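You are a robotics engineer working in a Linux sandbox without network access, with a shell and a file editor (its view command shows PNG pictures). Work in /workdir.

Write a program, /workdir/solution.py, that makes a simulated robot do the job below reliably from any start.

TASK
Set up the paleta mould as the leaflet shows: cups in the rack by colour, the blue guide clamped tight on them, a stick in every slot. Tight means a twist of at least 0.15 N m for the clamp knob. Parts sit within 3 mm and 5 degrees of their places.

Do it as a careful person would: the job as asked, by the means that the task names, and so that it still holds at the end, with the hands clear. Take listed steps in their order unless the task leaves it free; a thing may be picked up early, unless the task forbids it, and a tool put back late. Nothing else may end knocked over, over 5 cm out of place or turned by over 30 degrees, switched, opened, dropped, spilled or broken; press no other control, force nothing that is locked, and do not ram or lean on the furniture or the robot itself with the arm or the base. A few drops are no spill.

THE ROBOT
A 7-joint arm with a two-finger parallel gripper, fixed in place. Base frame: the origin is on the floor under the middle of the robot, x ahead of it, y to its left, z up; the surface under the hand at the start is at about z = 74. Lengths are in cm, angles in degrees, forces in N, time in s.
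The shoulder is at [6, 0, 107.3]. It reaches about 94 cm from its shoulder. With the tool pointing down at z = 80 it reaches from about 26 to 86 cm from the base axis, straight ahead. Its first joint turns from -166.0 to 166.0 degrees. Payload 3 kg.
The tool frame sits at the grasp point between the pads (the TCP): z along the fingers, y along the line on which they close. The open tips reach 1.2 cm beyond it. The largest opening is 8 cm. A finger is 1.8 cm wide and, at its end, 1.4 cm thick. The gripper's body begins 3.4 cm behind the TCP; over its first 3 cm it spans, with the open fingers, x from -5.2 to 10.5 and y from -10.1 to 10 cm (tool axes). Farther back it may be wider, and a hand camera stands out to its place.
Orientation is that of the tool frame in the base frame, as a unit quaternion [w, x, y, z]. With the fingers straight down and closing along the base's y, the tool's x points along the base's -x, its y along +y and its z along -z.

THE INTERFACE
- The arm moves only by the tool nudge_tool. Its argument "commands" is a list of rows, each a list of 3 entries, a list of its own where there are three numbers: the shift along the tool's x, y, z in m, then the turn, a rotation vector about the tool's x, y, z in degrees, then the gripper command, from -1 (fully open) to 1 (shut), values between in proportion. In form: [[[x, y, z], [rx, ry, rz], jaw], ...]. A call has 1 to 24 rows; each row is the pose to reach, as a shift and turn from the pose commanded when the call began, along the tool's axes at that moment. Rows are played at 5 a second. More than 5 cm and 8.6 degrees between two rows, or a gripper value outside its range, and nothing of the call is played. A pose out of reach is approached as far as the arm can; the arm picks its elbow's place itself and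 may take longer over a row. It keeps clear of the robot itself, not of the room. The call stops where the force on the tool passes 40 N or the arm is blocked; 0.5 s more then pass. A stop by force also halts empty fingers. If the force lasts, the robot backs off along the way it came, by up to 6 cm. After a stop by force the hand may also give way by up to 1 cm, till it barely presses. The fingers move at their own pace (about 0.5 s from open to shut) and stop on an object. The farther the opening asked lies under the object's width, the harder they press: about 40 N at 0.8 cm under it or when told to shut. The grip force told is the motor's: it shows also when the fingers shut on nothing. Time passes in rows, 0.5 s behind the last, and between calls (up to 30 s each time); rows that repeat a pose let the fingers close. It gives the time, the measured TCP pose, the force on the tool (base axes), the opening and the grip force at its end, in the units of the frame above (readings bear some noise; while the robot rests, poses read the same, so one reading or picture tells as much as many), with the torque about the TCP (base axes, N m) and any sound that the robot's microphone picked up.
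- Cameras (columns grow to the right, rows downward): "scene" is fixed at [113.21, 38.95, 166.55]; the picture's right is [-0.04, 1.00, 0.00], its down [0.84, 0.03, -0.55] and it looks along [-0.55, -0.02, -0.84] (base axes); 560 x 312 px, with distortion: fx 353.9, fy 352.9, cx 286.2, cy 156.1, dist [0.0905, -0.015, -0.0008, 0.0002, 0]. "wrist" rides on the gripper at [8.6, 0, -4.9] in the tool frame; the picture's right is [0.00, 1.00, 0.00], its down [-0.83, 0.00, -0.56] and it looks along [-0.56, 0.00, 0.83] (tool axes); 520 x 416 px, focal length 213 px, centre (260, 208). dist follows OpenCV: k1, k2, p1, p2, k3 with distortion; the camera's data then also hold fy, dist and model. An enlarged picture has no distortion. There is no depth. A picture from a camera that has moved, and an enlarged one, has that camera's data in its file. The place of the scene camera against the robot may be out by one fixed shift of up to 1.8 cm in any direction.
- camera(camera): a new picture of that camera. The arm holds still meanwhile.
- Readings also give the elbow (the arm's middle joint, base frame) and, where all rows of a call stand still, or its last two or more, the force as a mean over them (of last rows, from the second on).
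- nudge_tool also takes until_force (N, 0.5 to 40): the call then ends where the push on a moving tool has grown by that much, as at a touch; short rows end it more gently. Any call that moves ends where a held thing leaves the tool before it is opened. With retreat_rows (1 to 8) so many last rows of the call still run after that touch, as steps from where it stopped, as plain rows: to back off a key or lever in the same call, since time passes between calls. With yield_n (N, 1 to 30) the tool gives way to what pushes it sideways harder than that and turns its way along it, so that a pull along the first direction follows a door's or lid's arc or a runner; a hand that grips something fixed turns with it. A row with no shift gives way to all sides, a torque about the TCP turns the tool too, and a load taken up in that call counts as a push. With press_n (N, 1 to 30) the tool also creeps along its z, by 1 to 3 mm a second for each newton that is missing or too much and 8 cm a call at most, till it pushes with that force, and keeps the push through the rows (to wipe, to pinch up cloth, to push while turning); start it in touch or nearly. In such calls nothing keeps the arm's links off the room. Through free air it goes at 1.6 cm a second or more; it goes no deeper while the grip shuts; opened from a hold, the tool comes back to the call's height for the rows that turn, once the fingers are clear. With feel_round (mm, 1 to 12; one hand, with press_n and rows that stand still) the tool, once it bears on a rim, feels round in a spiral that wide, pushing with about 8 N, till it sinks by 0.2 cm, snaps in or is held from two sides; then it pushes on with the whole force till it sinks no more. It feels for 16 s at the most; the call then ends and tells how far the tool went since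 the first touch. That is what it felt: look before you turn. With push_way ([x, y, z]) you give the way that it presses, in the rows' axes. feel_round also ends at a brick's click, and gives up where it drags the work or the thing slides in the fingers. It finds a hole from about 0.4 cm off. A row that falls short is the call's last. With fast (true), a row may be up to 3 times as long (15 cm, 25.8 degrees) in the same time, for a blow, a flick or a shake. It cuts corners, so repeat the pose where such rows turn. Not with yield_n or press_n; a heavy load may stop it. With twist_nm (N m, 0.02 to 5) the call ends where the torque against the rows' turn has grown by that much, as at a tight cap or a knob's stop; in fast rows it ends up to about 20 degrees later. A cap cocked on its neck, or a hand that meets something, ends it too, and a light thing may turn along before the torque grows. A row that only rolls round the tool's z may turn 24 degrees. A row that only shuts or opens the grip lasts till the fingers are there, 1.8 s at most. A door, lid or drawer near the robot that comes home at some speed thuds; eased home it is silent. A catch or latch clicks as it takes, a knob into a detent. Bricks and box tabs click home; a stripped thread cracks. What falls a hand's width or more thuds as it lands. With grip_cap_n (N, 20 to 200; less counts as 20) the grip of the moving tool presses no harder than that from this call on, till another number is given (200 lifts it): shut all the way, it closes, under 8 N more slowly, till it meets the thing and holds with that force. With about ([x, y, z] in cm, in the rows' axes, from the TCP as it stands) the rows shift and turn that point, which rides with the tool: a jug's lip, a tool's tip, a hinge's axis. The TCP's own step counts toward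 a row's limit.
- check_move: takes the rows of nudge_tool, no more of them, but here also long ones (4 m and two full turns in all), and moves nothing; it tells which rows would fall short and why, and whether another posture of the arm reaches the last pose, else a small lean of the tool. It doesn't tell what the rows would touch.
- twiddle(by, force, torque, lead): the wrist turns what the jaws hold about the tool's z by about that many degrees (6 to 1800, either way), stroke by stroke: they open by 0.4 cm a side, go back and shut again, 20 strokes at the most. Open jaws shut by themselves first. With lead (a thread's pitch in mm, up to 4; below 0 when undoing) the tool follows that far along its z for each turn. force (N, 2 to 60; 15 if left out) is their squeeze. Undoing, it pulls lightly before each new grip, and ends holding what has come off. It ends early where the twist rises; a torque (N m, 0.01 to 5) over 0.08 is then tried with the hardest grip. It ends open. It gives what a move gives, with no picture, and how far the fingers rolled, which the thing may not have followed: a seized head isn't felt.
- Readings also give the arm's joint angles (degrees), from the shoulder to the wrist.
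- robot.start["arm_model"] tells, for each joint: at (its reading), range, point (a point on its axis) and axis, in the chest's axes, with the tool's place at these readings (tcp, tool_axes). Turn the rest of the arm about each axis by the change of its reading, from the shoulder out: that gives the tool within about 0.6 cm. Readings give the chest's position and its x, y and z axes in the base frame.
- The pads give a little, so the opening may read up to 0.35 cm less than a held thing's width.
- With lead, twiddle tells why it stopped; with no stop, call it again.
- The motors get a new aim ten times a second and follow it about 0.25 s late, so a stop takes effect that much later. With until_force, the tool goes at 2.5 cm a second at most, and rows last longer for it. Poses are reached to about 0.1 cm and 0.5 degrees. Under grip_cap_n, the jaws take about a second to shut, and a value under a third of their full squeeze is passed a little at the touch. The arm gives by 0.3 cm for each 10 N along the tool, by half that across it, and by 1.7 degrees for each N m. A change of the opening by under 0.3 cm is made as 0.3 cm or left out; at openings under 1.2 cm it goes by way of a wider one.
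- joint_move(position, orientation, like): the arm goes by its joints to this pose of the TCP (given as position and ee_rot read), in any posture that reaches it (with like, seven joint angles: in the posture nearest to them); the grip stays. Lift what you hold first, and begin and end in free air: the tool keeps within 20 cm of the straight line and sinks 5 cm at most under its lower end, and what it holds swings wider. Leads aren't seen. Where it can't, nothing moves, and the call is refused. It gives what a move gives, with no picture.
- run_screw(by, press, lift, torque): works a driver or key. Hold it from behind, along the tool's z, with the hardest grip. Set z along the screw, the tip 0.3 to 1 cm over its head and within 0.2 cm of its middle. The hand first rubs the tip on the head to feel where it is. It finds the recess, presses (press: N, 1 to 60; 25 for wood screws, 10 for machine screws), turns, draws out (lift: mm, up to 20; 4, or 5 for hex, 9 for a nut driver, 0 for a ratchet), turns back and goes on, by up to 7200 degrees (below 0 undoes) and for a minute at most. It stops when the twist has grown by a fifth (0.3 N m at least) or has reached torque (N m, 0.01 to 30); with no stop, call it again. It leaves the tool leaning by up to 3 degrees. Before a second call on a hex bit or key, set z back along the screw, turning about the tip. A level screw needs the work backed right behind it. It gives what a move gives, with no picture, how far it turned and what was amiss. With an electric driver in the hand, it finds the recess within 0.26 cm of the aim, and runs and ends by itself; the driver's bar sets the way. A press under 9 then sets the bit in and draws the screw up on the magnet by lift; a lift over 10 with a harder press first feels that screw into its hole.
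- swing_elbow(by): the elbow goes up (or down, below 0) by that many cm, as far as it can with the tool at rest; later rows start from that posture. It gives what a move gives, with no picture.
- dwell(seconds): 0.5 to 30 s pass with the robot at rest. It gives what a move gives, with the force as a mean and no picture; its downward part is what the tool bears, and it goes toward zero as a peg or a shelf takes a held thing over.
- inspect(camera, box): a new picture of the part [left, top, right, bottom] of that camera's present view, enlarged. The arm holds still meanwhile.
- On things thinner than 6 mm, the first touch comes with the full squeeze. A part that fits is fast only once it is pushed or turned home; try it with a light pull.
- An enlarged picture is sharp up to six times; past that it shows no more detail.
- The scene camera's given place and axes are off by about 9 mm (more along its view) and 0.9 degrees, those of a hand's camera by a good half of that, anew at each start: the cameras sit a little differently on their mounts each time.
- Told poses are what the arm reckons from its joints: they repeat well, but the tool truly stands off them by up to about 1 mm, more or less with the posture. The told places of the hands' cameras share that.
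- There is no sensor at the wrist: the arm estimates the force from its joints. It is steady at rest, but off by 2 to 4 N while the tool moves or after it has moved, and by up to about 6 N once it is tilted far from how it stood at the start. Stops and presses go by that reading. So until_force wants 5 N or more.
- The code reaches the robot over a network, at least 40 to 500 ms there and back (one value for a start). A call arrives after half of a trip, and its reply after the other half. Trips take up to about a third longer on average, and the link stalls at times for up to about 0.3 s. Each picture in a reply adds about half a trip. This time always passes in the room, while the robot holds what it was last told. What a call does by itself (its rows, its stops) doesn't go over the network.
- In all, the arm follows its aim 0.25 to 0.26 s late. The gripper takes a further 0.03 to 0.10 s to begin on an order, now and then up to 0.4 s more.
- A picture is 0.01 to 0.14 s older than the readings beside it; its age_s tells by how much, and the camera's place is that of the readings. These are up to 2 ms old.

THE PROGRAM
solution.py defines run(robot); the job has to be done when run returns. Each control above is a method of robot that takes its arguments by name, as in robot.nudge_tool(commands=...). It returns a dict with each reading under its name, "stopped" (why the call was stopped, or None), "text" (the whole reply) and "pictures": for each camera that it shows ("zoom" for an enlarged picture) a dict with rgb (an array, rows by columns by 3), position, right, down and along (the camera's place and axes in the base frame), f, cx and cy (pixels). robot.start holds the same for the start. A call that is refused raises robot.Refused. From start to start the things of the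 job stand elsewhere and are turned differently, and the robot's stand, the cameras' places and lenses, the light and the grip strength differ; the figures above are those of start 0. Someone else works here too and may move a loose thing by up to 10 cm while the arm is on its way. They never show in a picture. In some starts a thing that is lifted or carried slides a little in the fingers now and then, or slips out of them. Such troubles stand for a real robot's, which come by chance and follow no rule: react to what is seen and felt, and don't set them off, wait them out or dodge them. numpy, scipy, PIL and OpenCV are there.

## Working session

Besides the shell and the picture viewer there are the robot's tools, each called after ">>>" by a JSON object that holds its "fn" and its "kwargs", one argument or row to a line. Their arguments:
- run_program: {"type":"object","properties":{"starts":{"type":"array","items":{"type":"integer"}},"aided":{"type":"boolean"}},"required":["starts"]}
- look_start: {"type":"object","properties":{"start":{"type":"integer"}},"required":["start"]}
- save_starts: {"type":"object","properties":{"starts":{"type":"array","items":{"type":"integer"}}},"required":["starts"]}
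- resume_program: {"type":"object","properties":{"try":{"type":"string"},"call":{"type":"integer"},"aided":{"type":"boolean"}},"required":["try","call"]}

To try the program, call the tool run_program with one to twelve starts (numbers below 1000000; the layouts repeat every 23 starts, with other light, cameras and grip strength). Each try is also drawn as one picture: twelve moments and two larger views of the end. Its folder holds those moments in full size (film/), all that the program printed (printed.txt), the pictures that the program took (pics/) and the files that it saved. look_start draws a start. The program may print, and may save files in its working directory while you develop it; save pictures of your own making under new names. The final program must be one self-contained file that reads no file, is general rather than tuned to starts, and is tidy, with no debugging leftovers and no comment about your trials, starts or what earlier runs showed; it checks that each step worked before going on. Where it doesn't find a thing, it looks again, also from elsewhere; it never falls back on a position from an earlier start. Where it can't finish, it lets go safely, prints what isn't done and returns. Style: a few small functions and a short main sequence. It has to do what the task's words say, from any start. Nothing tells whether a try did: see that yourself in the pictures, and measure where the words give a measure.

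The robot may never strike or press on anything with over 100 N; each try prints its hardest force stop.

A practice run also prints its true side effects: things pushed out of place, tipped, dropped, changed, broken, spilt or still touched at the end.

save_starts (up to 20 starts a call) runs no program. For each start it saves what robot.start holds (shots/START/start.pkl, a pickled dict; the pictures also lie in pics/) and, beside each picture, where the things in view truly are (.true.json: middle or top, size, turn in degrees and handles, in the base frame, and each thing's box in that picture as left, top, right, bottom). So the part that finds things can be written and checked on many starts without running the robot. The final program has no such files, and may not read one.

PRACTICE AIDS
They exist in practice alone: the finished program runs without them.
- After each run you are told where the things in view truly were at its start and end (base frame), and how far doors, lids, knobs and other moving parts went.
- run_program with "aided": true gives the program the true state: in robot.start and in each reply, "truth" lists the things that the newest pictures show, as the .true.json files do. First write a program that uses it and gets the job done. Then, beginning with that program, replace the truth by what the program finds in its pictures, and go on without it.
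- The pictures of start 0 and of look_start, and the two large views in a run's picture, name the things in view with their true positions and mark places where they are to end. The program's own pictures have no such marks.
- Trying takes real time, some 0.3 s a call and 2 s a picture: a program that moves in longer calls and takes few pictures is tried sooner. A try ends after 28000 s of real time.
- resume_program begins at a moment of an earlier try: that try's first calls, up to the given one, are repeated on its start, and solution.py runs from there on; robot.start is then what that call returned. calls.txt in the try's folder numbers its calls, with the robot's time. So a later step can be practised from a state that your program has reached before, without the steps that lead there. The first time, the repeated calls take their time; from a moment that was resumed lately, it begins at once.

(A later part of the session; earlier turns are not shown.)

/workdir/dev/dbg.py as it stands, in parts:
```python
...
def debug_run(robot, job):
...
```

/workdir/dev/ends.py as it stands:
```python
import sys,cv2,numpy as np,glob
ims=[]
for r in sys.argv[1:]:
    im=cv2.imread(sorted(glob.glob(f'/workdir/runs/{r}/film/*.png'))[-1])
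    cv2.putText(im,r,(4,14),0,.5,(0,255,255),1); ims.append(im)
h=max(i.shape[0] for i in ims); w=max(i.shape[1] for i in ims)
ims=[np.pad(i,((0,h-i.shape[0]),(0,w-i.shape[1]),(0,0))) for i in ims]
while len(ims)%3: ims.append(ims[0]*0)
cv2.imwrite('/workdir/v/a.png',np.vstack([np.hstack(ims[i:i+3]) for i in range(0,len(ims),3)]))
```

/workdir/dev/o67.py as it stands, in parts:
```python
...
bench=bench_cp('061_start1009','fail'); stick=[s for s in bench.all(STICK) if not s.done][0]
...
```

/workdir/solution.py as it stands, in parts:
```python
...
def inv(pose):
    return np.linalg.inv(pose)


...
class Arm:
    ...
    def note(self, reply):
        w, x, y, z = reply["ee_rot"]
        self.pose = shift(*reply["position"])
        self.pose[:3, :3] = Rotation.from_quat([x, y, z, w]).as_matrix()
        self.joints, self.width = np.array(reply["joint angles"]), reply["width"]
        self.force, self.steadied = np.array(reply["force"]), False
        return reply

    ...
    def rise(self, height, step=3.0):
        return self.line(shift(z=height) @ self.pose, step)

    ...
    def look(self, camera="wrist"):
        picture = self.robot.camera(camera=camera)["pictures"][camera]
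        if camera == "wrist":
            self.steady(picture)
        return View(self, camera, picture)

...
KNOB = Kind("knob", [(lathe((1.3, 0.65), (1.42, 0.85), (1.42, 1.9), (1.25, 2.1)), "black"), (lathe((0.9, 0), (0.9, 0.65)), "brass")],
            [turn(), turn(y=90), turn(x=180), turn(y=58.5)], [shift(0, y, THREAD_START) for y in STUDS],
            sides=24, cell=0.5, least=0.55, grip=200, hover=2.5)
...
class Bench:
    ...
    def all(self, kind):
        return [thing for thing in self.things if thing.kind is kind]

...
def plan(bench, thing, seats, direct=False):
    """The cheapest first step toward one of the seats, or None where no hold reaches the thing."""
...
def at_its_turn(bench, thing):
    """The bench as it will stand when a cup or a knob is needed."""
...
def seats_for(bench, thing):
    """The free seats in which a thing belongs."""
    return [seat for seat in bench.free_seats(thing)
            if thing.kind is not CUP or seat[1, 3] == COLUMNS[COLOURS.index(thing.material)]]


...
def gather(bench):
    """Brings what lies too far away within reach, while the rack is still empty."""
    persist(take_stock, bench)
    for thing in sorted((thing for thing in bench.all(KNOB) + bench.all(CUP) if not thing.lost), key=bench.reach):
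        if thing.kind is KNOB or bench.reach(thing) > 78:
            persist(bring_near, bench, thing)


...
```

```bash
cd /workdir && cp solution.py final_v4.py && cat > dev/t20.py <<'E'

def job(bench):
    arm = bench.arm
    arm.note(arm.robot.dwell(seconds=0.5)); arm.opening = arm.width
    arm.rise(8); arm.look()
    gather(bench)
    for k in bench.all(KNOB):
        p = plan(at_its_turn(bench, k), k, seats_for(bench, k))
        note('RESULT', pz(inv(bench.board) @ k.pose), k.sure, p and p.cost)

def run(robot):
    debug_run(robot, job)
E
dev/mk t20 runs/067_start1021/survey.cp
```

```text
call 36
```

>>> {"fn": "resume_program", "kwargs": {
  "try": "066_start1021",
  "call": 52
}}

```text
start 1021: the program ran to its end; ended at 281 s after 103 calls; force stops 0; side effects: none; picture: runs/068_start1021/film.png
truly, at the start (base frame, cm): red paleta cup middle [66.9, 31.8, 79.6], turned -8.0 degrees; paleta stick middle [28.2, 67.1, 80.9], turned 135.0 degrees; red paleta cup middle [79.8, 34.6, 79.6], turned 73.0 degrees; paleta stick middle [23.9, 62.8, 80.9], turned 135.0 degrees; yellow paleta cup middle [46.8, 26.7, 79.6], turned 169.0 degrees; paleta stick middle [25.2, 70.0, 80.9], turned 135.0 degrees; yellow paleta cup middle [62.6, 40.7, 79.6], turned 135.0 degrees; paleta stick middle [21.0, 65.8, 80.9], turned 135.0 degrees; green paleta cup middle [70.1, 41.8, 79.6], turned 154.0 degrees; paleta stick middle [22.2, 73.0, 80.9], turned 135.0 degrees; green paleta cup middle [62.7, 14.1, 79.6], turned 27.0 degrees; paleta stick middle [18.0, 68.8, 80.9], turned 135.0 degrees; purple paleta cup middle [57.3, 35.4, 79.6], turned 135.0 degrees; paleta stick middle [19.3, 76.0, 80.9], turned 135.0 degrees; purple paleta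 cup middle [66.3, 21.5, 79.6], turned -67.0 degrees; paleta stick middle [15.0, 71.7, 80.9], turned 135.0 degrees
truly, at the end (base frame, cm): red paleta cup middle [66.9, 31.8, 79.6], turned -8.0 degrees; paleta stick middle [28.2, 67.1, 80.9], turned 135.0 degrees; red paleta cup middle [79.8, 34.6, 79.6], turned 73.0 degrees; paleta stick middle [23.9, 62.8, 80.9], turned 135.0 degrees; yellow paleta cup middle [46.8, 26.7, 79.6], turned 169.0 degrees; paleta stick middle [25.2, 70.0, 80.9], turned 135.0 degrees; yellow paleta cup middle [62.6, 40.7, 79.6], turned 135.0 degrees; paleta stick middle [21.0, 65.8, 80.9], turned 135.0 degrees; green paleta cup middle [70.1, 41.8, 79.6], turned 154.0 degrees; paleta stick middle [22.2, 73.0, 80.9], turned 135.0 degrees; green paleta cup middle [62.7, 14.1, 79.6], turned 25.0 degrees; paleta stick middle [18.0, 68.8, 80.9], turned 135.0 degrees; purple paleta cup middle [57.3, 35.4, 79.6], turned 135.0 degrees; paleta stick middle [19.3, 76.0, 80.9], turned 135.0 degrees; purple paleta cup middle [66.3, 21.5, 79.6], turned -67.0 degrees; paleta stick middle [15.0, 71.7, 80.9], turned 135.0 degrees
```

```bash
cd /workdir && dev/final && r=$(ls -d runs/*start1021* | tail -1) && echo $r && cut -c1-190 $r/out.txt | head -70
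```

```text
  2334  15310 118746 solution.py
runs/068_start1021
[55] seek knob 7 0.9 [  9.04  33.99  -0.     0.     0.   -39.16]
[55] seek knob 20 0.64 [  9.76  35.39   1.39  92.48  50.68 -92.48]
[68] seek knob 7 0.82 [  9.08  34.05  -0.1    0.     0.   -41.19]
[68] FAR knob [  9.02  34.22  -0.1    0.     0.   -41.12] None
[68] RAKE knob inf green cup False 2.96 [  9.02  34.22  -0.1    0.     0.   -41.12] [ 10.31  37.19   0.3    0.     0.   -84.  ] [  1.41 -13.43   0.  ]
[76] hover green cup 0.95 [-0.01 -0.06  0.02  0.   -0.    2.01]
[76] links [ 13.8  27.1   0.9 109.3  -3.1  55.4  -8.5] 11.88
[78] lower False [ 0.02  0.01 -0.03  0.04  0.06 -0.16] [0.6 0.3 0.6]
[79] grip 2.46 [ 0.02  0.01 -0.03 -0.1   0.03  0.19] [ 13.7  31.1   1.  109.7  -4.   51.1  -9.7]
[82] load green cup 0.96 0.55 [-0.02  0.05  0.08  0.99 -0.42 -0.11] 2.46
[90] load green cup 0.95 0.65 [-0.01 -0.    0.04 -0.34  0.77  0.04] 2.46
[92] lower False [-0.01  0.01  0.15  0.43 -0.19 -0.32] [0.4 0.  1.2]
[94] RAKED [ 10.37  21.29  -0.1    0.     0.   -41.12] [ 0.5 -1.  -0.3]
[97] load green cup 0.95 0.56 [ 0.01  0.02 -0.05 -0.24 -0.6  -0.34] 2.44
[107] load green cup 0.97 0.59 [-0.01 -0.    0.04  0.63  0.04  0.07] 2.44
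[109] lower False [-0.01 -0.04  0.07 -0.1   0.02  0.07] [ 0.2 -1.5  0.4]
[113] down 0.95 [-0.03 -0.    0.01  0.    0.    0.01]
[127] seek knob 7 0.87 [ 10.77  21.15  -0.06   0.     0.   -38.42]
[139] seek knob 7 0.82 [ 20.    31.14  -0.11   0.     0.   -45.63]
[139] FAR knob [ 19.94  31.32  -0.11   0.     0.   -45.56] 8.59
[139] CHECKPOINT gather
[139] RESULT [ 19.94  31.32  -0.11   0.     0.   -45.56] True 8.59
[139] RESULT [ 10.72  21.32  -0.06   0.     0.   -38.35] True 0.79
[139] END cpu 223.4 MB 239
```

```bash
cd /workdir && cmp solution.py final_v4.py && rm -rf src_bak6 && cp -r src src_bak6
```

```text
(no output)
```

>>> {"fn": "run_program", "kwargs": {
  "starts": [1024,1025,1026,1027,1028,1029,1030,1031,1032,1033,1037,1038]
}}

```text
start 1024: the program ran to its end; ended at 1500 s after 806 calls; force stops 0; side effects: none; picture: runs/069_start1024/film.png
truly, at the start (base frame, cm): red paleta cup middle [60.5, -18.5, 79.6], turned 90.0 degrees; paleta stick middle [62.3, 32.5, 80.9], turned 90.0 degrees; red paleta cup middle [71.7, -37.9, 75.1], turned -2.0 degrees; paleta stick middle [56.3, 32.5, 80.9], turned 90.0 degrees; yellow paleta cup middle [53.3, -13.5, 79.6], turned 122.0 degrees; paleta stick middle [62.3, 36.7, 80.9], turned 90.0 degrees; yellow paleta cup middle [75.7, -16.2, 79.6], turned -148.0 degrees; paleta stick middle [56.3, 36.7, 80.9], turned 90.0 degrees; green paleta cup middle [76.5, -22.7, 79.6], turned -176.0 degrees; paleta stick middle [62.3, 40.9, 80.9], turned 90.0 degrees; green paleta cup middle [48.3, -29.1, 79.6], turned -106.0 degrees; paleta stick middle [56.3, 40.9, 80.9], turned 90.0 degrees; purple paleta cup middle [65.7, -12.0, 79.6], turned -66.0 degrees; paleta stick middle [62.3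, 45.1, 80.9], turned 90.0 degrees; purple paleta cup middle [57.9, -26.3, 79.6], turned 75.0 degrees; paleta stick middle [56.3, 45.1, 80.9], turned 90.0 degrees
truly, at the end (base frame, cm): red paleta cup middle [59.5, -0.3, 80.1], turned 90.0 degrees; paleta stick middle [54.4, -0.2, 81.8], turned 90.0 degrees; red paleta cup middle [54.3, -0.2, 80.1], turned -90.0 degrees; paleta stick middle [54.4, 12.2, 81.8], turned 90.0 degrees; yellow paleta cup middle [59.5, 5.9, 80.1], turned 90.0 degrees; paleta stick middle [54.4, 6.0, 81.8], turned 90.0 degrees; yellow paleta cup middle [54.3, 6.0, 80.1], turned -90.0 degrees; paleta stick middle [59.6, 18.4, 81.8], turned 90.0 degrees; green paleta cup middle [59.5, 12.1, 80.1], turned -90.0 degrees; paleta stick middle [59.6, 6.0, 81.8], turned 90.0 degrees; green paleta cup middle [54.3, 12.2, 80.1], turned -90.0 degrees; paleta stick middle [59.6, -0.3, 81.8], turned 90.0 degrees; purple paleta cup middle [54.3, 18.3, 80.1], turned -90.0 degrees; paleta stick middle [59.6, 12.2, 81.8], turned 90.0 degrees; purple paleta cup middle [59.6, 18.3, 80.1], turned 90.0 degrees; paleta stick middle [54.4, 18.4, 81.8], turned 90.0 degrees
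The mould is set up.

start 1025: the program ran to its end; ended at 1838 s after 839 calls; force stops 0; side effects: none; picture: runs/069_start1025/film.png
truly, at the start (base frame, cm): red paleta cup middle [73.8, 25.9, 79.6], turned 162.0 degrees; paleta stick middle [35.2, 67.1, 80.9], turned 135.0 degrees; red paleta cup middle [85.4, 35.4, 79.6], turned 102.0 degrees; paleta stick middle [31.0, 62.8, 80.9], turned 135.0 degrees; yellow paleta cup middle [54.6, 25.3, 79.6], turned -31.0 degrees; paleta stick middle [32.3, 70.0, 80.9], turned 135.0 degrees; yellow paleta cup middle [69.7, 40.7, 79.6], turned 135.0 degrees; paleta stick middle [28.0, 65.8, 80.9], turned 135.0 degrees; green paleta cup middle [74.8, 43.1, 79.6], turned 81.0 degrees; paleta stick middle [29.3, 73.0, 80.9], turned 135.0 degrees; green paleta cup middle [79.2, 12.8, 75.1], turned 44.0 degrees; paleta stick middle [25.1, 68.8, 80.9], turned 135.0 degrees; purple paleta cup middle [64.3, 35.4, 79.6], turned 135.0 degrees; paleta stick middle [26.3, 76.0, 80.9], turned 135.0 degrees; purple paleta cup middle [80.0, 22.3, 79.6], turned 59.0 degrees; paleta stick middle [22.1, 71.7, 80.9], turned 135.0 degrees
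truly, at the end (base frame, cm): red paleta cup middle [56.4, 41.9, 80.1], turned -45.0 degrees; paleta stick middle [48.2, 42.6, 81.8], turned 134.0 degrees; red paleta cup middle [52.7, 38.2, 80.1], turned -45.0 degrees; paleta stick middle [39.6, 51.4, 81.8], turned 134.0 degrees; yellow paleta cup middle [51.9, 46.3, 80.1], turned -45.0 degrees; paleta stick middle [43.9, 47.0, 81.8], turned 134.0 degrees; yellow paleta cup middle [48.3, 42.6, 80.1], turned 135.0 degrees; paleta stick middle [56.2, 41.8, 81.8], turned 134.0 degrees; green paleta cup middle [43.9, 46.9, 80.1], turned 135.0 degrees; paleta stick middle [51.9, 46.2, 81.8], turned 134.0 degrees; green paleta cup middle [47.6, 50.7, 80.1], turned -45.0 degrees; paleta stick middle [52.5, 38.2, 81.8], turned 134.0 degrees; purple paleta cup middle [39.6, 51.5, 80.1], turned 135.0 degrees; paleta stick middle [47.6, 50.7, 81.8], turned 134.0 degrees; purple paleta cup middle [43.2, 55.1, 80.1], turned 135.0 degrees; paleta stick middle [43.2, 55.1, 81.8], turned 134.0 degrees
The mould is set up.

start 1026: the program ran to its end; ended at 1635 s after 914 calls; force stops 0; side effects: none; picture: runs/069_start1026/film.png
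truly, at the start (base frame, cm): red paleta cup middle [33.5, 60.5, 79.6], turned -180.0 degrees; paleta stick middle [-17.5, 62.3, 80.9], turned -180.0 degrees; red paleta cup middle [44.3, 69.7, 79.6], turned 37.0 degrees; paleta stick middle [-17.5, 56.3, 80.9], turned -180.0 degrees; yellow paleta cup middle [25.5, 53.0, 79.6], turned -180.0 degrees; paleta stick middle [-21.7, 62.3, 80.9], turned -180.0 degrees; yellow paleta cup middle [25.6, 75.4, 79.6], turned -145.0 degrees; paleta stick middle [-21.7, 56.3, 80.9], turned -180.0 degrees; green paleta cup middle [38.6, 76.1, 79.6], turned -22.0 degrees; paleta stick middle [-25.9, 62.3, 80.9], turned -180.0 degrees; green paleta cup middle [47.4, 52.0, 78.4], turned 94.0 degrees; paleta stick middle [-25.9, 56.3, 80.9], turned -180.0 degrees; purple paleta cup middle [25.5, 60.5, 79.6], turned -180.0 degrees; paleta stick middle [-30.1, 62.3, 80.9], turned -180.0 degrees; purple paleta cup middle [54.4, 62.7, 75.1], turned -99.0 degrees; paleta stick middle [-30.1, 56.3, 80.9], turned -180.0 degrees
truly, at the end (base frame, cm): red paleta cup middle [15.1, 59.6, 80.1], turned -180.0 degrees; paleta stick middle [15.0, 54.4, 81.8], turned -180.0 degrees; red paleta cup middle [15.1, 54.4, 80.1], turned -180.0 degrees; paleta stick middle [2.6, 54.4, 81.8], turned -180.0 degrees; yellow paleta cup middle [8.9, 54.4, 80.1], turned -180.0 degrees; paleta stick middle [8.8, 54.5, 81.8], turned -179.0 degrees; yellow paleta cup middle [9.0, 59.5, 80.1], turned 0.0 degrees; paleta stick middle [2.7, 59.6, 81.8], turned -180.0 degrees; green paleta cup middle [2.7, 54.3, 80.1], turned -180.0 degrees; paleta stick middle [8.7, 59.6, 81.8], turned -180.0 degrees; green paleta cup middle [2.7, 59.6, 80.1], turned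 -180.0 degrees; paleta stick middle [-3.6, 54.3, 81.8], turned -180.0 degrees; purple paleta cup middle [-3.5, 59.6, 80.1], turned -180.0 degrees; paleta stick middle [15.0, 59.7, 81.8], turned -180.0 degrees; purple paleta cup middle [-3.5, 54.4, 80.1], turned -180.0 degrees; paleta stick middle [-3.5, 59.6, 81.8], turned -180.0 degrees
The mould is set up.

start 1027: the program ran to its end; ended at 1406 s after 806 calls; force stops 0; side effects: none; picture: runs/069_start1027/film.png
truly, at the start (base frame, cm): red paleta cup middle [35.0, 62.0, 79.6], turned -58.0 degrees; paleta stick middle [-17.5, 62.3, 80.9], turned 180.0 degrees; red paleta cup middle [41.7, 76.3, 79.6], turned 178.0 degrees; paleta stick middle [-17.5, 56.3, 80.9], turned 180.0 degrees; yellow paleta cup middle [28.5, 49.7, 79.6], turned 136.0 degrees; paleta stick middle [-21.7, 62.3, 80.9], turned 180.0 degrees; yellow paleta cup middle [28.8, 75.3, 79.6], turned 52.0 degrees; paleta stick middle [-21.7, 56.3, 80.9], turned 180.0 degrees; green paleta cup middle [35.7, 71.9, 79.6], turned -94.0 degrees; paleta stick middle [-25.9, 62.3, 80.9], turned 180.0 degrees; green paleta cup middle [43.8, 49.8, 79.6], turned -133.0 degrees; paleta stick middle [-25.9, 56.3, 80.9], turned 180.0 degrees; purple paleta cup middle [25.5, 60.5, 79.6], turned -180.0 degrees; paleta stick middle [-30.1, 62.3, 80.9], turned 180.0 degrees; purple paleta cup middle [42.7, 65.3, 79.6], turned 29.0 degrees; paleta stick middle [-30.1, 56.3, 80.9], turned 180.0 degrees
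truly, at the end (base frame, cm): red paleta cup middle [15.2, 59.6, 80.1], turned 0.0 degrees; paleta stick middle [15.2, 59.7, 81.8], turned 180.0 degrees; red paleta cup middle [15.2, 54.4, 80.1], turned 0.0 degrees; paleta stick middle [2.7, 59.7, 81.8], turned -179.0 degrees; yellow paleta cup middle [9.0, 54.4, 80.1], turned 180.0 degrees; paleta stick middle [2.7, 54.4, 81.8], turned -180.0 degrees; yellow paleta cup middle [9.1, 59.6, 80.1], turned 180.0 degrees; paleta stick middle [8.9, 54.5, 81.8], turned -180.0 degrees; green paleta cup middle [2.8, 54.4, 80.1], turned 0.0 degrees; paleta stick middle [8.9, 59.7, 81.8], turned 180.0 degrees; green paleta cup middle [2.9, 59.6, 80.1], turned 0.0 degrees; paleta stick middle [-3.4, 59.7, 81.8], turned -180.0 degrees; purple paleta cup middle [-3.4, 54.4, 80.1], turned 180.0 degrees; paleta stick middle [15.2, 54.5, 81.8], turned 180.0 degrees; purple paleta cup middle [-3.3, 59.7, 80.1], turned 180.0 degrees; paleta stick middle [-3.4, 54.5, 81.8], turned 180.0 degrees
The mould is set up.

start 1028: the program ran to its end; ended at 1539 s after 730 calls; force stops 0; side effects: none; picture: runs/069_start1028/film.png
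truly, at the start (base frame, cm): red paleta cup middle [66.3, 20.1, 79.6], turned -71.0 degrees; paleta stick middle [35.2, 60.0, 80.9], turned 135.0 degrees; red paleta cup middle [87.8, 27.6, 79.6], turned -83.0 degrees; paleta stick middle [31.0, 55.8, 80.9], turned 135.0 degrees; yellow paleta cup middle [57.8, 21.2, 79.6], turned 65.0 degrees; paleta stick middle [32.3, 63.0, 80.9], turned 135.0 degrees; yellow paleta cup middle [72.3, 36.4, 79.6], turned -80.0 degrees; paleta stick middle [28.0, 58.7, 80.9], turned 135.0 degrees; green paleta cup middle [79.5, 33.8, 79.6], turned 50.0 degrees; paleta stick middle [29.3, 65.9, 80.9], turned 135.0 degrees; green paleta cup middle [77.4, 5.4, 76.4], turned -41.0 degrees; paleta stick middle [25.1, 61.7, 80.9], turned 135.0 degrees; purple paleta cup middle [64.3, 28.3, 79.6], turned 135.0 degrees; paleta stick middle [26.3, 68.9, 80.9], turned 135.0 degrees; purple paleta cup middle [73.4, 20.4, 79.6], turned 146.0 degrees; paleta stick middle [22.1, 64.7, 80.9], turned 135.0 degrees
truly, at the end (base frame, cm): red paleta cup middle [52.5, 31.0, 80.1], turned -45.0 degrees; paleta stick middle [48.1, 35.4, 81.8], turned 135.0 degrees; red paleta cup middle [56.2, 34.6, 80.1], turned 135.0 degrees; paleta stick middle [52.4, 31.0, 81.8], turned 134.0 degrees; yellow paleta cup middle [51.9, 39.0, 80.1], turned 135.0 degrees; paleta stick middle [43.7, 39.8, 81.8], turned 134.0 degrees; yellow paleta cup middle [48.1, 35.4, 80.1], turned -45.0 degrees; paleta stick middle [51.7, 39.1, 81.8], turned 135.0 degrees; green paleta cup middle [47.6, 43.4, 80.1], turned 135.0 degrees; paleta stick middle [47.5, 43.4, 81.8], turned 135.0 degrees; green paleta cup middle [43.9, 39.8, 80.1], turned 135.0 degrees; paleta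 stick middle [56.1, 34.6, 81.8], turned 135.0 degrees; purple paleta cup middle [43.2, 47.9, 80.1], turned 135.0 degrees; paleta stick middle [39.3, 44.2, 81.8], turned 135.0 degrees; purple paleta cup middle [39.4, 44.2, 80.1], turned 135.0 degrees; paleta stick middle [43.1, 47.9, 81.8], turned 135.0 degrees
The mould is set up.

start 1029: the program ran to its end; ended at 1715 s after 853 calls; force stops 0; side effects: none; picture: runs/069_start1029/film.png
truly, at the start (base frame, cm): red paleta cup middle [39.1, 56.1, 79.6], turned -32.0 degrees; paleta stick middle [-12.5, 62.3, 80.9], turned -180.0 degrees; red paleta cup middle [47.4, 67.2, 79.6], turned -79.0 degrees; paleta stick middle [-12.5, 56.3, 80.9], turned -180.0 degrees; yellow paleta cup middle [30.0, 51.1, 79.6], turned 63.0 degrees; paleta stick middle [-16.7, 62.3, 80.9], turned -180.0 degrees; yellow paleta cup middle [34.0, 71.4, 79.6], turned 58.0 degrees; paleta stick middle [-16.7, 56.3, 80.9], turned -180.0 degrees; green paleta cup middle [43.8, 74.8, 79.6], turned -39.0 degrees; paleta stick middle [-20.9, 62.3, 80.9], turned -180.0 degrees; green paleta cup middle [52.7, 52.0, 78.4], turned -95.0 degrees; paleta stick middle [-20.9, 56.3, 80.9], turned -180.0 degrees; purple paleta cup middle [30.5, 60.5, 79.6], turned -180.0 degrees; paleta stick middle [-25.1, 62.3, 80.9], turned -180.0 degrees; purple paleta cup middle [46.5, 60.5, 79.6], turned -180.0 degrees; paleta stick middle [-25.1, 56.3, 80.9], turned -180.0 degrees
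truly, at the end (base frame, cm): red paleta cup middle [20.2, 59.5, 80.1], turned 1.0 degrees; paleta stick middle [7.7, 54.1, 81.8], turned 180.0 degrees; red paleta cup middle [20.3, 54.3, 80.1], turned 0.0 degrees; paleta stick middle [1.5, 54.2, 81.8], turned -180.0 degrees; yellow paleta cup middle [14.0, 54.2, 80.1], turned -180.0 degrees; paleta stick middle [7.7, 59.3, 81.8], turned -180.0 degrees; yellow paleta cup middle [14.0, 59.4, 80.1], turned -180.0 degrees; paleta stick middle [13.9, 54.2, 81.8], turned -180.0 degrees; green paleta cup middle [7.8, 59.5, 80.1], turned 0.0 degrees; paleta stick middle [20.1, 59.4, 81.8], turned -180.0 degrees; green paleta cup middle [7.8, 54.2, 80.1], turned 0.0 degrees; paleta stick middle [13.8, 59.4, 81.8], turned -180.0 degrees; purple paleta cup middle [1.6, 59.4, 80.1], turned -180.0 degrees; paleta stick middle [1.5, 59.3, 81.8], turned -180.0 degrees; purple paleta cup middle [1.6, 54.2, 80.1], turned -179.0 degrees; paleta stick middle [20.1, 54.2, 81.8], turned -180.0 degrees
The mould is set up.

start 1030: the program ran to its end; ended at 1652 s after 788 calls; force stops 0; side effects: none; picture: runs/069_start1030/film.png
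truly, at the start (base frame, cm): red paleta cup middle [73.5, 19.1, 79.6], turned 135.0 degrees; paleta stick middle [38.8, 56.5, 80.9], turned 135.0 degrees; red paleta cup middle [87.0, 15.3, 79.6], turned 176.0 degrees; paleta stick middle [34.6, 52.2, 80.9], turned 135.0 degrees; yellow paleta cup middle [61.9, 16.3, 79.6], turned -29.0 degrees; paleta stick middle [35.8, 59.4, 80.9], turned 135.0 degrees; yellow paleta cup middle [79.0, 32.7, 79.6], turned 161.0 degrees; paleta stick middle [31.6, 55.2, 80.9], turned 135.0 degrees; green paleta cup middle [81.9, 25.3, 79.6], turned 158.0 degrees; paleta stick middle [32.9, 62.4, 80.9], turned 135.0 degrees; green paleta cup middle [74.1, 2.2, 79.6], turned 41.0 degrees; paleta stick middle [28.6, 58.2, 80.9], turned 135.0 degrees; purple paleta cup middle [67.9, 24.7, 79.6], turned 135.0 degrees; paleta stick middle [29.9, 65.4, 80.9], turned 135.0 degrees; purple paleta cup middle [85.5, 4.4, 75.1], turned 40.0 degrees; paleta stick middle [25.6, 61.1, 80.9], turned 135.0 degrees
truly, at the end (base frame, cm): red paleta cup middle [59.9, 31.4, 80.1], turned 135.0 degrees; paleta stick middle [43.0, 40.6, 81.8], turned 135.0 degrees; red paleta cup middle [56.3, 27.6, 80.1], turned -45.0 degrees; paleta stick middle [59.8, 31.3, 81.8], turned 135.0 degrees; yellow paleta cup middle [51.8, 32.0, 80.1], turned -45.0 degrees; paleta stick middle [51.0, 40.1, 81.8], turned 135.0 degrees; yellow paleta cup middle [55.6, 35.6, 80.1], turned 135.0 degrees; paleta stick middle [47.4, 36.4, 81.8], turned 135.0 degrees; green paleta cup middle [51.1, 40.0, 80.1], turned -44.0 degrees; paleta stick middle [51.8, 32.0, 81.8], turned 135.0 degrees; green paleta cup middle [47.4, 36.4, 80.1], turned 135.0 degrees; paleta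 stick middle [55.4, 35.7, 81.8], turned 135.0 degrees; purple paleta cup middle [46.7, 44.4, 80.1], turned 135.0 degrees; paleta stick middle [46.7, 44.3, 81.8], turned 135.0 degrees; purple paleta cup middle [43.0, 40.8, 80.1], turned -45.0 degrees; paleta stick middle [56.3, 27.6, 81.8], turned 135.0 degrees
The mould is set up.

start 1031: the program ran to its end; ended at 1355 s after 714 calls; force stops 0; side effects: none; picture: runs/069_start1031/film.png
truly, at the start (base frame, cm): red paleta cup middle [54.6, -36.8, 79.6], turned -18.0 degrees; paleta stick middle [62.3, 12.5, 80.9], turned 90.0 degrees; red paleta cup middle [69.8, -44.1, 79.6], turned 174.0 degrees; paleta stick middle [56.3, 12.5, 80.9], turned 90.0 degrees; yellow paleta cup middle [53.0, -30.5, 79.6], turned 90.0 degrees; paleta stick middle [62.3, 16.7, 80.9], turned 90.0 degrees; yellow paleta cup middle [68.0, -30.5, 79.6], turned 90.0 degrees; paleta stick middle [56.3, 16.7, 80.9], turned 90.0 degrees; green paleta cup middle [72.7, -32.5, 79.6], turned 72.0 degrees; paleta stick middle [62.3, 20.9, 80.9], turned 90.0 degrees; green paleta cup middle [48.7, -45.7, 79.6], turned 160.0 degrees; paleta stick middle [56.3, 20.9, 80.9], turned 90.0 degrees; purple paleta cup middle [60.5, -30.5, 79.6], turned 90.0 degrees; paleta stick middle [62.3, 25.1, 80.9], turned 90.0 degrees; purple paleta cup middle [59.2, -50.5, 79.6], turned 159.0 degrees; paleta stick middle [56.3, 25.1, 80.9], turned 90.0 degrees
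truly, at the end (base frame, cm): red paleta cup middle [59.4, -20.4, 80.1], turned 90.0 degrees; paleta stick middle [59.5, -1.7, 81.8], turned 90.0 degrees; red paleta cup middle [54.2, -20.4, 80.1], turned -90.0 degrees; paleta stick middle [54.2, -14.1, 81.8], turned 90.0 degrees; yellow paleta cup middle [54.2, -14.0, 80.1], turned 90.0 degrees; paleta stick middle [54.3, -7.9, 81.8], turned 90.0 degrees; yellow paleta cup middle [59.4, -14.1, 80.1], turned 90.0 degrees; paleta stick middle [59.5, -14.1, 81.8], turned 90.0 degrees; green paleta cup middle [54.3, -7.9, 80.1], turned 89.0 degrees; paleta stick middle [54.2, -1.7, 81.8], turned 90.0 degrees; green paleta cup middle [59.5, -7.9, 80.1], turned -90.0 degrees; paleta stick middle [59.5, -7.9, 81.8], turned 90.0 degrees; purple paleta cup middle [59.5, -1.7, 80.1], turned 90.0 degrees; paleta stick middle [59.4, -20.3, 81.8], turned 90.0 degrees; purple paleta cup middle [54.3, -1.6, 80.1], turned -90.0 degrees; paleta stick middle [54.2, -20.3, 81.8], turned 90.0 degrees
The mould is set up.

start 1032: the program ran to its end; ended at 1433 s after 780 calls; force stops 0; side effects: none; picture: runs/069_start1032/film.png
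truly, at the start (base frame, cm): red paleta cup middle [69.3, 13.9, 79.6], turned -46.0 degrees; paleta stick middle [38.8, 56.5, 80.9], turned 135.0 degrees; red paleta cup middle [85.7, 24.9, 79.6], turned -136.0 degrees; paleta stick middle [34.5, 52.2, 80.9], turned 135.0 degrees; yellow paleta cup middle [61.0, 15.6, 79.6], turned 133.0 degrees; paleta stick middle [35.8, 59.4, 80.9], turned 135.0 degrees; yellow paleta cup middle [73.2, 30.1, 79.6], turned 135.0 degrees; paleta stick middle [31.6, 55.2, 80.9], turned 135.0 degrees; green paleta cup middle [81.7, 28.2, 79.6], turned 14.0 degrees; paleta stick middle [32.8, 62.4, 80.9], turned 135.0 degrees; green paleta cup middle [69.9, 4.4, 79.6], turned -141.0 degrees; paleta stick middle [28.6, 58.2, 80.9], turned 135.0 degrees; purple paleta cup middle [67.9, 24.7, 79.6], turned 135.0 degrees; paleta stick middle [29.9, 65.4, 80.9], turned 135.0 degrees; purple paleta cup middle [80.7, 11.4, 79.6], turned -132.0 degrees; paleta stick middle [25.6, 61.1, 80.9], turned 135.0 degrees
truly, at the end (base frame, cm): red paleta cup middle [60.0, 31.4, 80.1], turned -45.0 degrees; paleta stick middle [51.3, 40.1, 81.8], turned 135.0 degrees; red paleta cup middle [56.4, 27.6, 80.1], turned -45.0 degrees; paleta stick middle [56.4, 27.6, 81.8], turned 135.0 degrees; yellow paleta cup middle [51.9, 32.1, 80.1], turned 135.0 degrees; paleta stick middle [47.5, 36.5, 81.8], turned 135.0 degrees; yellow paleta cup middle [55.6, 35.8, 80.1], turned 135.0 degrees; paleta stick middle [55.7, 35.8, 81.8], turned 135.0 degrees; green paleta cup middle [51.3, 40.0, 80.1], turned 135.0 degrees; paleta stick middle [52.0, 32.1, 81.8], turned 135.0 degrees; green paleta cup middle [47.5, 36.4, 80.1], turned -45.0 degrees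; paleta stick middle [46.9, 44.5, 81.8], turned 135.0 degrees; purple paleta cup middle [43.1, 40.8, 80.1], turned 135.0 degrees; paleta stick middle [60.1, 31.3, 81.8], turned 135.0 degrees; purple paleta cup middle [46.8, 44.5, 80.1], turned -45.0 degrees; paleta stick middle [43.2, 40.8, 81.8], turned 135.0 degrees
The mould is set up.

start 1033: the program did not end by itself; ended at 52 s after 35 calls; force stops 0; side effects: none; picture: runs/069_start1033/film.png
truly, at the start (base frame, cm): red paleta cup middle [62.7, 25.0, 79.6], turned -150.0 degrees; paleta stick middle [31.7, 63.5, 80.9], turned 135.0 degrees; red paleta cup middle [84.5, 26.6, 79.6], turned -156.0 degrees; paleta stick middle [27.5, 59.3, 80.9], turned 135.0 degrees; yellow paleta cup middle [54.8, 22.8, 79.6], turned 91.0 degrees; paleta stick middle [28.8, 66.5, 80.9], turned 135.0 degrees; yellow paleta cup middle [68.7, 37.8, 79.6], turned -101.0 degrees; paleta stick middle [24.5, 62.3, 80.9], turned 135.0 degrees; green paleta cup middle [73.8, 31.2, 79.6], turned 137.0 degrees; paleta stick middle [25.8, 69.5, 80.9], turned 135.0 degrees; green paleta cup middle [66.5, 11.4, 79.6], turned 22.0 degrees; paleta stick middle [21.5, 65.2, 80.9], turned 135.0 degrees; purple paleta cup middle [60.8, 31.8, 79.6], turned 135.0 degrees; paleta stick middle [22.8, 72.4, 80.9], turned 135.0 degrees; purple paleta cup middle [74.5, 23.2, 79.6], turned 49.0 degrees; paleta stick middle [18.6, 68.2, 80.9], turned 135.0 degrees
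truly, at the end (base frame, cm): red paleta cup middle [62.7, 25.0, 79.6], turned -150.0 degrees; paleta stick middle [31.7, 63.5, 80.9], turned 135.0 degrees; red paleta cup middle [84.5, 26.6, 79.6], turned -156.0 degrees; paleta stick middle [27.5, 59.3, 80.9], turned 135.0 degrees; yellow paleta cup middle [54.8, 22.8, 79.6], turned 91.0 degrees; paleta stick middle [28.8, 66.5, 80.9], turned 135.0 degrees; yellow paleta cup middle [68.7, 37.8, 79.6], turned -101.0 degrees; paleta stick middle [24.5, 62.3, 80.9], turned 135.0 degrees; green paleta cup middle [73.8, 31.2, 79.6], turned 137.0 degrees; paleta stick middle [25.8, 69.5, 80.9], turned 135.0 degrees; green paleta cup middle [66.5, 11.4, 79.6], turned 22.0 degrees; paleta stick middle [21.5, 65.2, 80.9], turned 135.0 degrees; purple paleta cup middle [60.8, 31.8, 79.6], turned 135.0 degrees; paleta stick middle [22.8, 72.4, 80.9], turned 135.0 degrees; purple paleta cup middle [74.5, 23.2, 79.6], turned 49.0 degrees; paleta stick middle [18.6, 68.2, 80.9], turned 135.0 degrees

start 1037: the program ran to its end; ended at 2059 s after 1010 calls; force stops 0; side effects: none; picture: runs/069_start1037/film.png
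truly, at the start (base frame, cm): red paleta cup middle [66.5, 19.2, 79.6], turned -148.0 degrees; paleta stick middle [35.2, 60.0, 80.9], turned 135.0 degrees; red paleta cup middle [89.7, 13.4, 76.4], turned -49.0 degrees; paleta stick middle [31.0, 55.8, 80.9], turned 135.0 degrees; yellow paleta cup middle [59.0, 20.6, 79.6], turned 2.0 degrees; paleta stick middle [32.3, 63.0, 80.9], turned 135.0 degrees; yellow paleta cup middle [79.2, 34.8, 79.6], turned -57.0 degrees; paleta stick middle [28.0, 58.7, 80.9], turned 135.0 degrees; green paleta cup middle [81.6, 23.6, 79.6], turned 139.0 degrees; paleta stick middle [29.3, 65.9, 80.9], turned 135.0 degrees; green paleta cup middle [73.5, 10.1, 79.6], turned -84.0 degrees; paleta stick middle [25.1, 61.7, 80.9], turned 135.0 degrees; purple paleta cup middle [68.5, 29.8, 79.6], turned -158.0 degrees; paleta stick middle [26.3, 68.9, 80.9], turned 135.0 degrees; purple paleta cup middle [78.6, 16.5, 79.6], turned 64.0 degrees; paleta stick middle [22.1, 64.7, 80.9], turned 135.0 degrees
truly, at the end (base frame, cm): red paleta cup middle [56.5, 34.7, 80.1], turned -45.0 degrees; paleta stick middle [39.6, 44.2, 81.8], turned 135.0 degrees; red paleta cup middle [52.7, 31.1, 80.1], turned 135.0 degrees; paleta stick middle [52.7, 31.0, 81.8], turned 135.0 degrees; yellow paleta cup middle [52.0, 39.2, 80.1], turned 135.0 degrees; paleta stick middle [47.7, 43.4, 81.8], turned 135.0 degrees; yellow paleta cup middle [48.5, 35.5, 80.1], turned 135.0 degrees; paleta stick middle [52.0, 39.1, 81.8], turned 135.0 degrees; green paleta cup middle [44.0, 39.9, 80.1], turned -45.0 degrees; paleta stick middle [43.9, 39.9, 81.8], turned 135.0 degrees; green paleta cup middle [47.7, 43.6, 80.1], turned -45.0 degrees; paleta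 stick middle [48.4, 35.4, 81.8], turned 135.0 degrees; purple paleta cup middle [43.4, 47.9, 80.1], turned -45.0 degrees; paleta stick middle [56.5, 34.7, 81.8], turned 135.0 degrees; purple paleta cup middle [39.6, 44.3, 80.1], turned 135.0 degrees; paleta stick middle [43.3, 47.8, 81.8], turned 135.0 degrees
The mould is set up.

start 1038: the program ran to its end; ended at 1468 s after 704 calls; force stops 0; side effects: none; picture: runs/069_start1038/film.png
truly, at the start (base frame, cm): red paleta cup middle [70.0, 22.6, 79.6], turned 135.0 degrees; paleta stick middle [35.3, 60.0, 80.9], turned 135.0 degrees; red paleta cup middle [89.4, 27.1, 79.6], turned 106.0 degrees; paleta stick middle [31.0, 55.7, 80.9], turned 135.0 degrees; yellow paleta cup middle [59.0, 23.0, 79.6], turned 135.0 degrees; paleta stick middle [32.3, 63.0, 80.9], turned 135.0 degrees; yellow paleta cup middle [74.1, 44.4, 79.6], turned -107.0 degrees; paleta stick middle [28.0, 58.7, 80.9], turned 135.0 degrees; green paleta cup middle [82.2, 34.9, 79.6], turned 178.0 degrees; paleta stick middle [29.3, 65.9, 80.9], turned 135.0 degrees; green paleta cup middle [69.1, 16.3, 79.6], turned -88.0 degrees; paleta stick middle [25.1, 61.7, 80.9], turned 135.0 degrees; purple paleta cup middle [67.2, 30.8, 79.6], turned 139.0 degrees; paleta stick middle [26.4, 68.9, 80.9], turned 135.0 degrees; purple paleta cup middle [80.0, 17.2, 79.6], turned 124.0 degrees; paleta stick middle [22.1, 64.7, 80.9], turned 135.0 degrees
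truly, at the end (base frame, cm): red paleta cup middle [56.2, 34.9, 80.1], turned 135.0 degrees; paleta stick middle [43.0, 48.1, 81.8], turned 135.0 degrees; red paleta cup middle [52.6, 31.3, 80.1], turned 135.0 degrees; paleta stick middle [52.5, 31.2, 81.8], turned 135.0 degrees; yellow paleta cup middle [48.2, 35.6, 80.1], turned 135.0 degrees; paleta stick middle [51.7, 39.4, 81.8], turned 135.0 degrees; yellow paleta cup middle [51.9, 39.3, 80.1], turned -45.0 degrees; paleta stick middle [48.0, 35.7, 81.8], turned 135.0 degrees; green paleta cup middle [43.9, 39.9, 80.1], turned -45.0 degrees; paleta stick middle [39.3, 44.4, 81.8], turned 135.0 degrees; green paleta cup middle [47.5, 43.7, 80.1], turned -45.0 degrees; paleta stick middle [43.8, 40.0, 81.8], turned 135.0 degrees; purple paleta cup middle [39.5, 44.5, 80.1], turned 135.0 degrees; paleta stick middle [56.1, 35.0, 81.8], turned 135.0 degrees; purple paleta cup middle [43.2, 48.1, 80.1], turned 135.0 degrees; paleta stick middle [47.3, 43.7, 81.8], turned 135.0 degrees
The mould is set up.
```

```bash
cd /workdir; ls -la --time-style=full-iso runs/069_start1033 runs/069_start1033/pics | cut -c25- | tail -50; cat runs/069_start1033/printed.txt; tail -8 runs/069_start1033/calls.txt; for r in runs/069_*; do echo $r $(stat -c %y $r/film.png | cut -c12-19) $(stat -c %y $r/pics/000_scene.png | cut -c12-19); done; free -m; python3 dev/ends.py $(cd runs; ls -d 069_*)
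```

```text
nt    4096 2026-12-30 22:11:47.648611177 +0000 ..
nt     658 1970-01-01 00:00:00.000000000 +0000 calls.txt
nt    4096 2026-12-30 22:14:16.084618273 +0000 film
nt 1571075 1970-01-01 00:00:00.000000000 +0000 film.png
nt    4096 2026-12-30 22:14:11.272618043 +0000 pics
nt       0 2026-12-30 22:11:16.359283889 +0000 printed.txt
nt  118746 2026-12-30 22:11:16.024626720 +0000 solution.py



   4096 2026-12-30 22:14:11.272618043 +0000 .
   4096 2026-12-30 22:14:16.412618289 +0000 ..
    272 1970-01-01 00:00:00.000000000 +0000 000_scene.json
 303303 1970-01-01 00:00:00.000000000 +0000 000_scene.png
    193 1970-01-01 00:00:00.000000000 +0000 000_wrist.json
 294184 1970-01-01 00:00:00.000000000 +0000 000_wrist.png
    272 1970-01-01 00:00:00.000000000 +0000 002_scene.json
 303596 1970-01-01 00:00:00.000000000 +0000 002_scene.png
    195 1970-01-01 00:00:00.000000000 +0000 006_wrist.json
 271339 1970-01-01 00:00:00.000000000 +0000 006_wrist.png
    195 1970-01-01 00:00:00.000000000 +0000 007_zoom.json
 238699 1970-01-01 00:00:00.000000000 +0000 007_zoom.png
    198 1970-01-01 00:00:00.000000000 +0000 010_wrist.json
 289863 1970-01-01 00:00:00.000000000 +0000 010_wrist.png
    196 1970-01-01 00:00:00.000000000 +0000 011_zoom.json
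 273835 1970-01-01 00:00:00.000000000 +0000 011_zoom.png
    195 1970-01-01 00:00:00.000000000 +0000 016_wrist.json
 288090 1970-01-01 00:00:00.000000000 +0000 016_wrist.png
    192 1970-01-01 00:00:00.000000000 +0000 017_zoom.json
 269106 1970-01-01 00:00:00.000000000 +0000 017_zoom.png
    195 1970-01-01 00:00:00.000000000 +0000 021_wrist.json
 269231 1970-01-01 00:00:00.000000000 +0000 021_wrist.png
    194 1970-01-01 00:00:00.000000000 +0000 022_zoom.json
 233328 1970-01-01 00:00:00.000000000 +0000 022_zoom.png
    192 1970-01-01 00:00:00.000000000 +0000 024_wrist.json
 286373 1970-01-01 00:00:00.000000000 +0000 024_wrist.png
    195 1970-01-01 00:00:00.000000000 +0000 028_wrist.json
 290251 1970-01-01 00:00:00.000000000 +0000 028_wrist.png
    197 1970-01-01 00:00:00.000000000 +0000 029_zoom.json
 274698 1970-01-01 00:00:00.000000000 +0000 029_zoom.png
    195 1970-01-01 00:00:00.000000000 +0000 033_wrist.json
 303508 1970-01-01 00:00:00.000000000 +0000 033_wrist.png
    197 1970-01-01 00:00:00.000000000 +0000 037_wrist.json
 303220 1970-01-01 00:00:00.000000000 +0000 037_wrist.png
    196 1970-01-01 00:00:00.000000000 +0000 040_wrist.json
 294514 1970-01-01 00:00:00.000000000 +0000 040_wrist.png
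    272 1970-01-01 00:00:00.000000000 +0000 041_scene.json
 303860 1970-01-01 00:00:00.000000000 +0000 041_scene.png
    195 1970-01-01 00:00:00.000000000 +0000 042_zoom.json
 302060 1970-01-01 00:00:00.000000000 +0000 042_zoom.png
28 41.1 s nudge_tool
29 42.1 s joint_move
30 42.3 s camera
31 45.6 s nudge_tool
32 46.6 s joint_move
33 46.8 s camera
34 52.1 s camera
35 52.3 s inspect
runs/069_start1024 00:00:00 00:00:00
runs/069_start1025 00:00:00 00:00:00
runs/069_start1026 00:00:00 00:00:00
runs/069_start1027 00:00:00 00:00:00
runs/069_start1028 00:00:00 00:00:00
runs/069_start1029 00:00:00 00:00:00
runs/069_start1030 00:00:00 00:00:00
runs/069_start1031 00:00:00 00:00:00
runs/069_start1032 00:00:00 00:00:00
runs/069_start1033 00:00:00 00:00:00
runs/069_start1037 00:00:00 00:00:00
runs/069_start1038 00:00:00 00:00:00
               total        used        free      shared  buff/cache   available
Mem:            3984         400        3337          13         508        3584
Swap:              0           0           0
```

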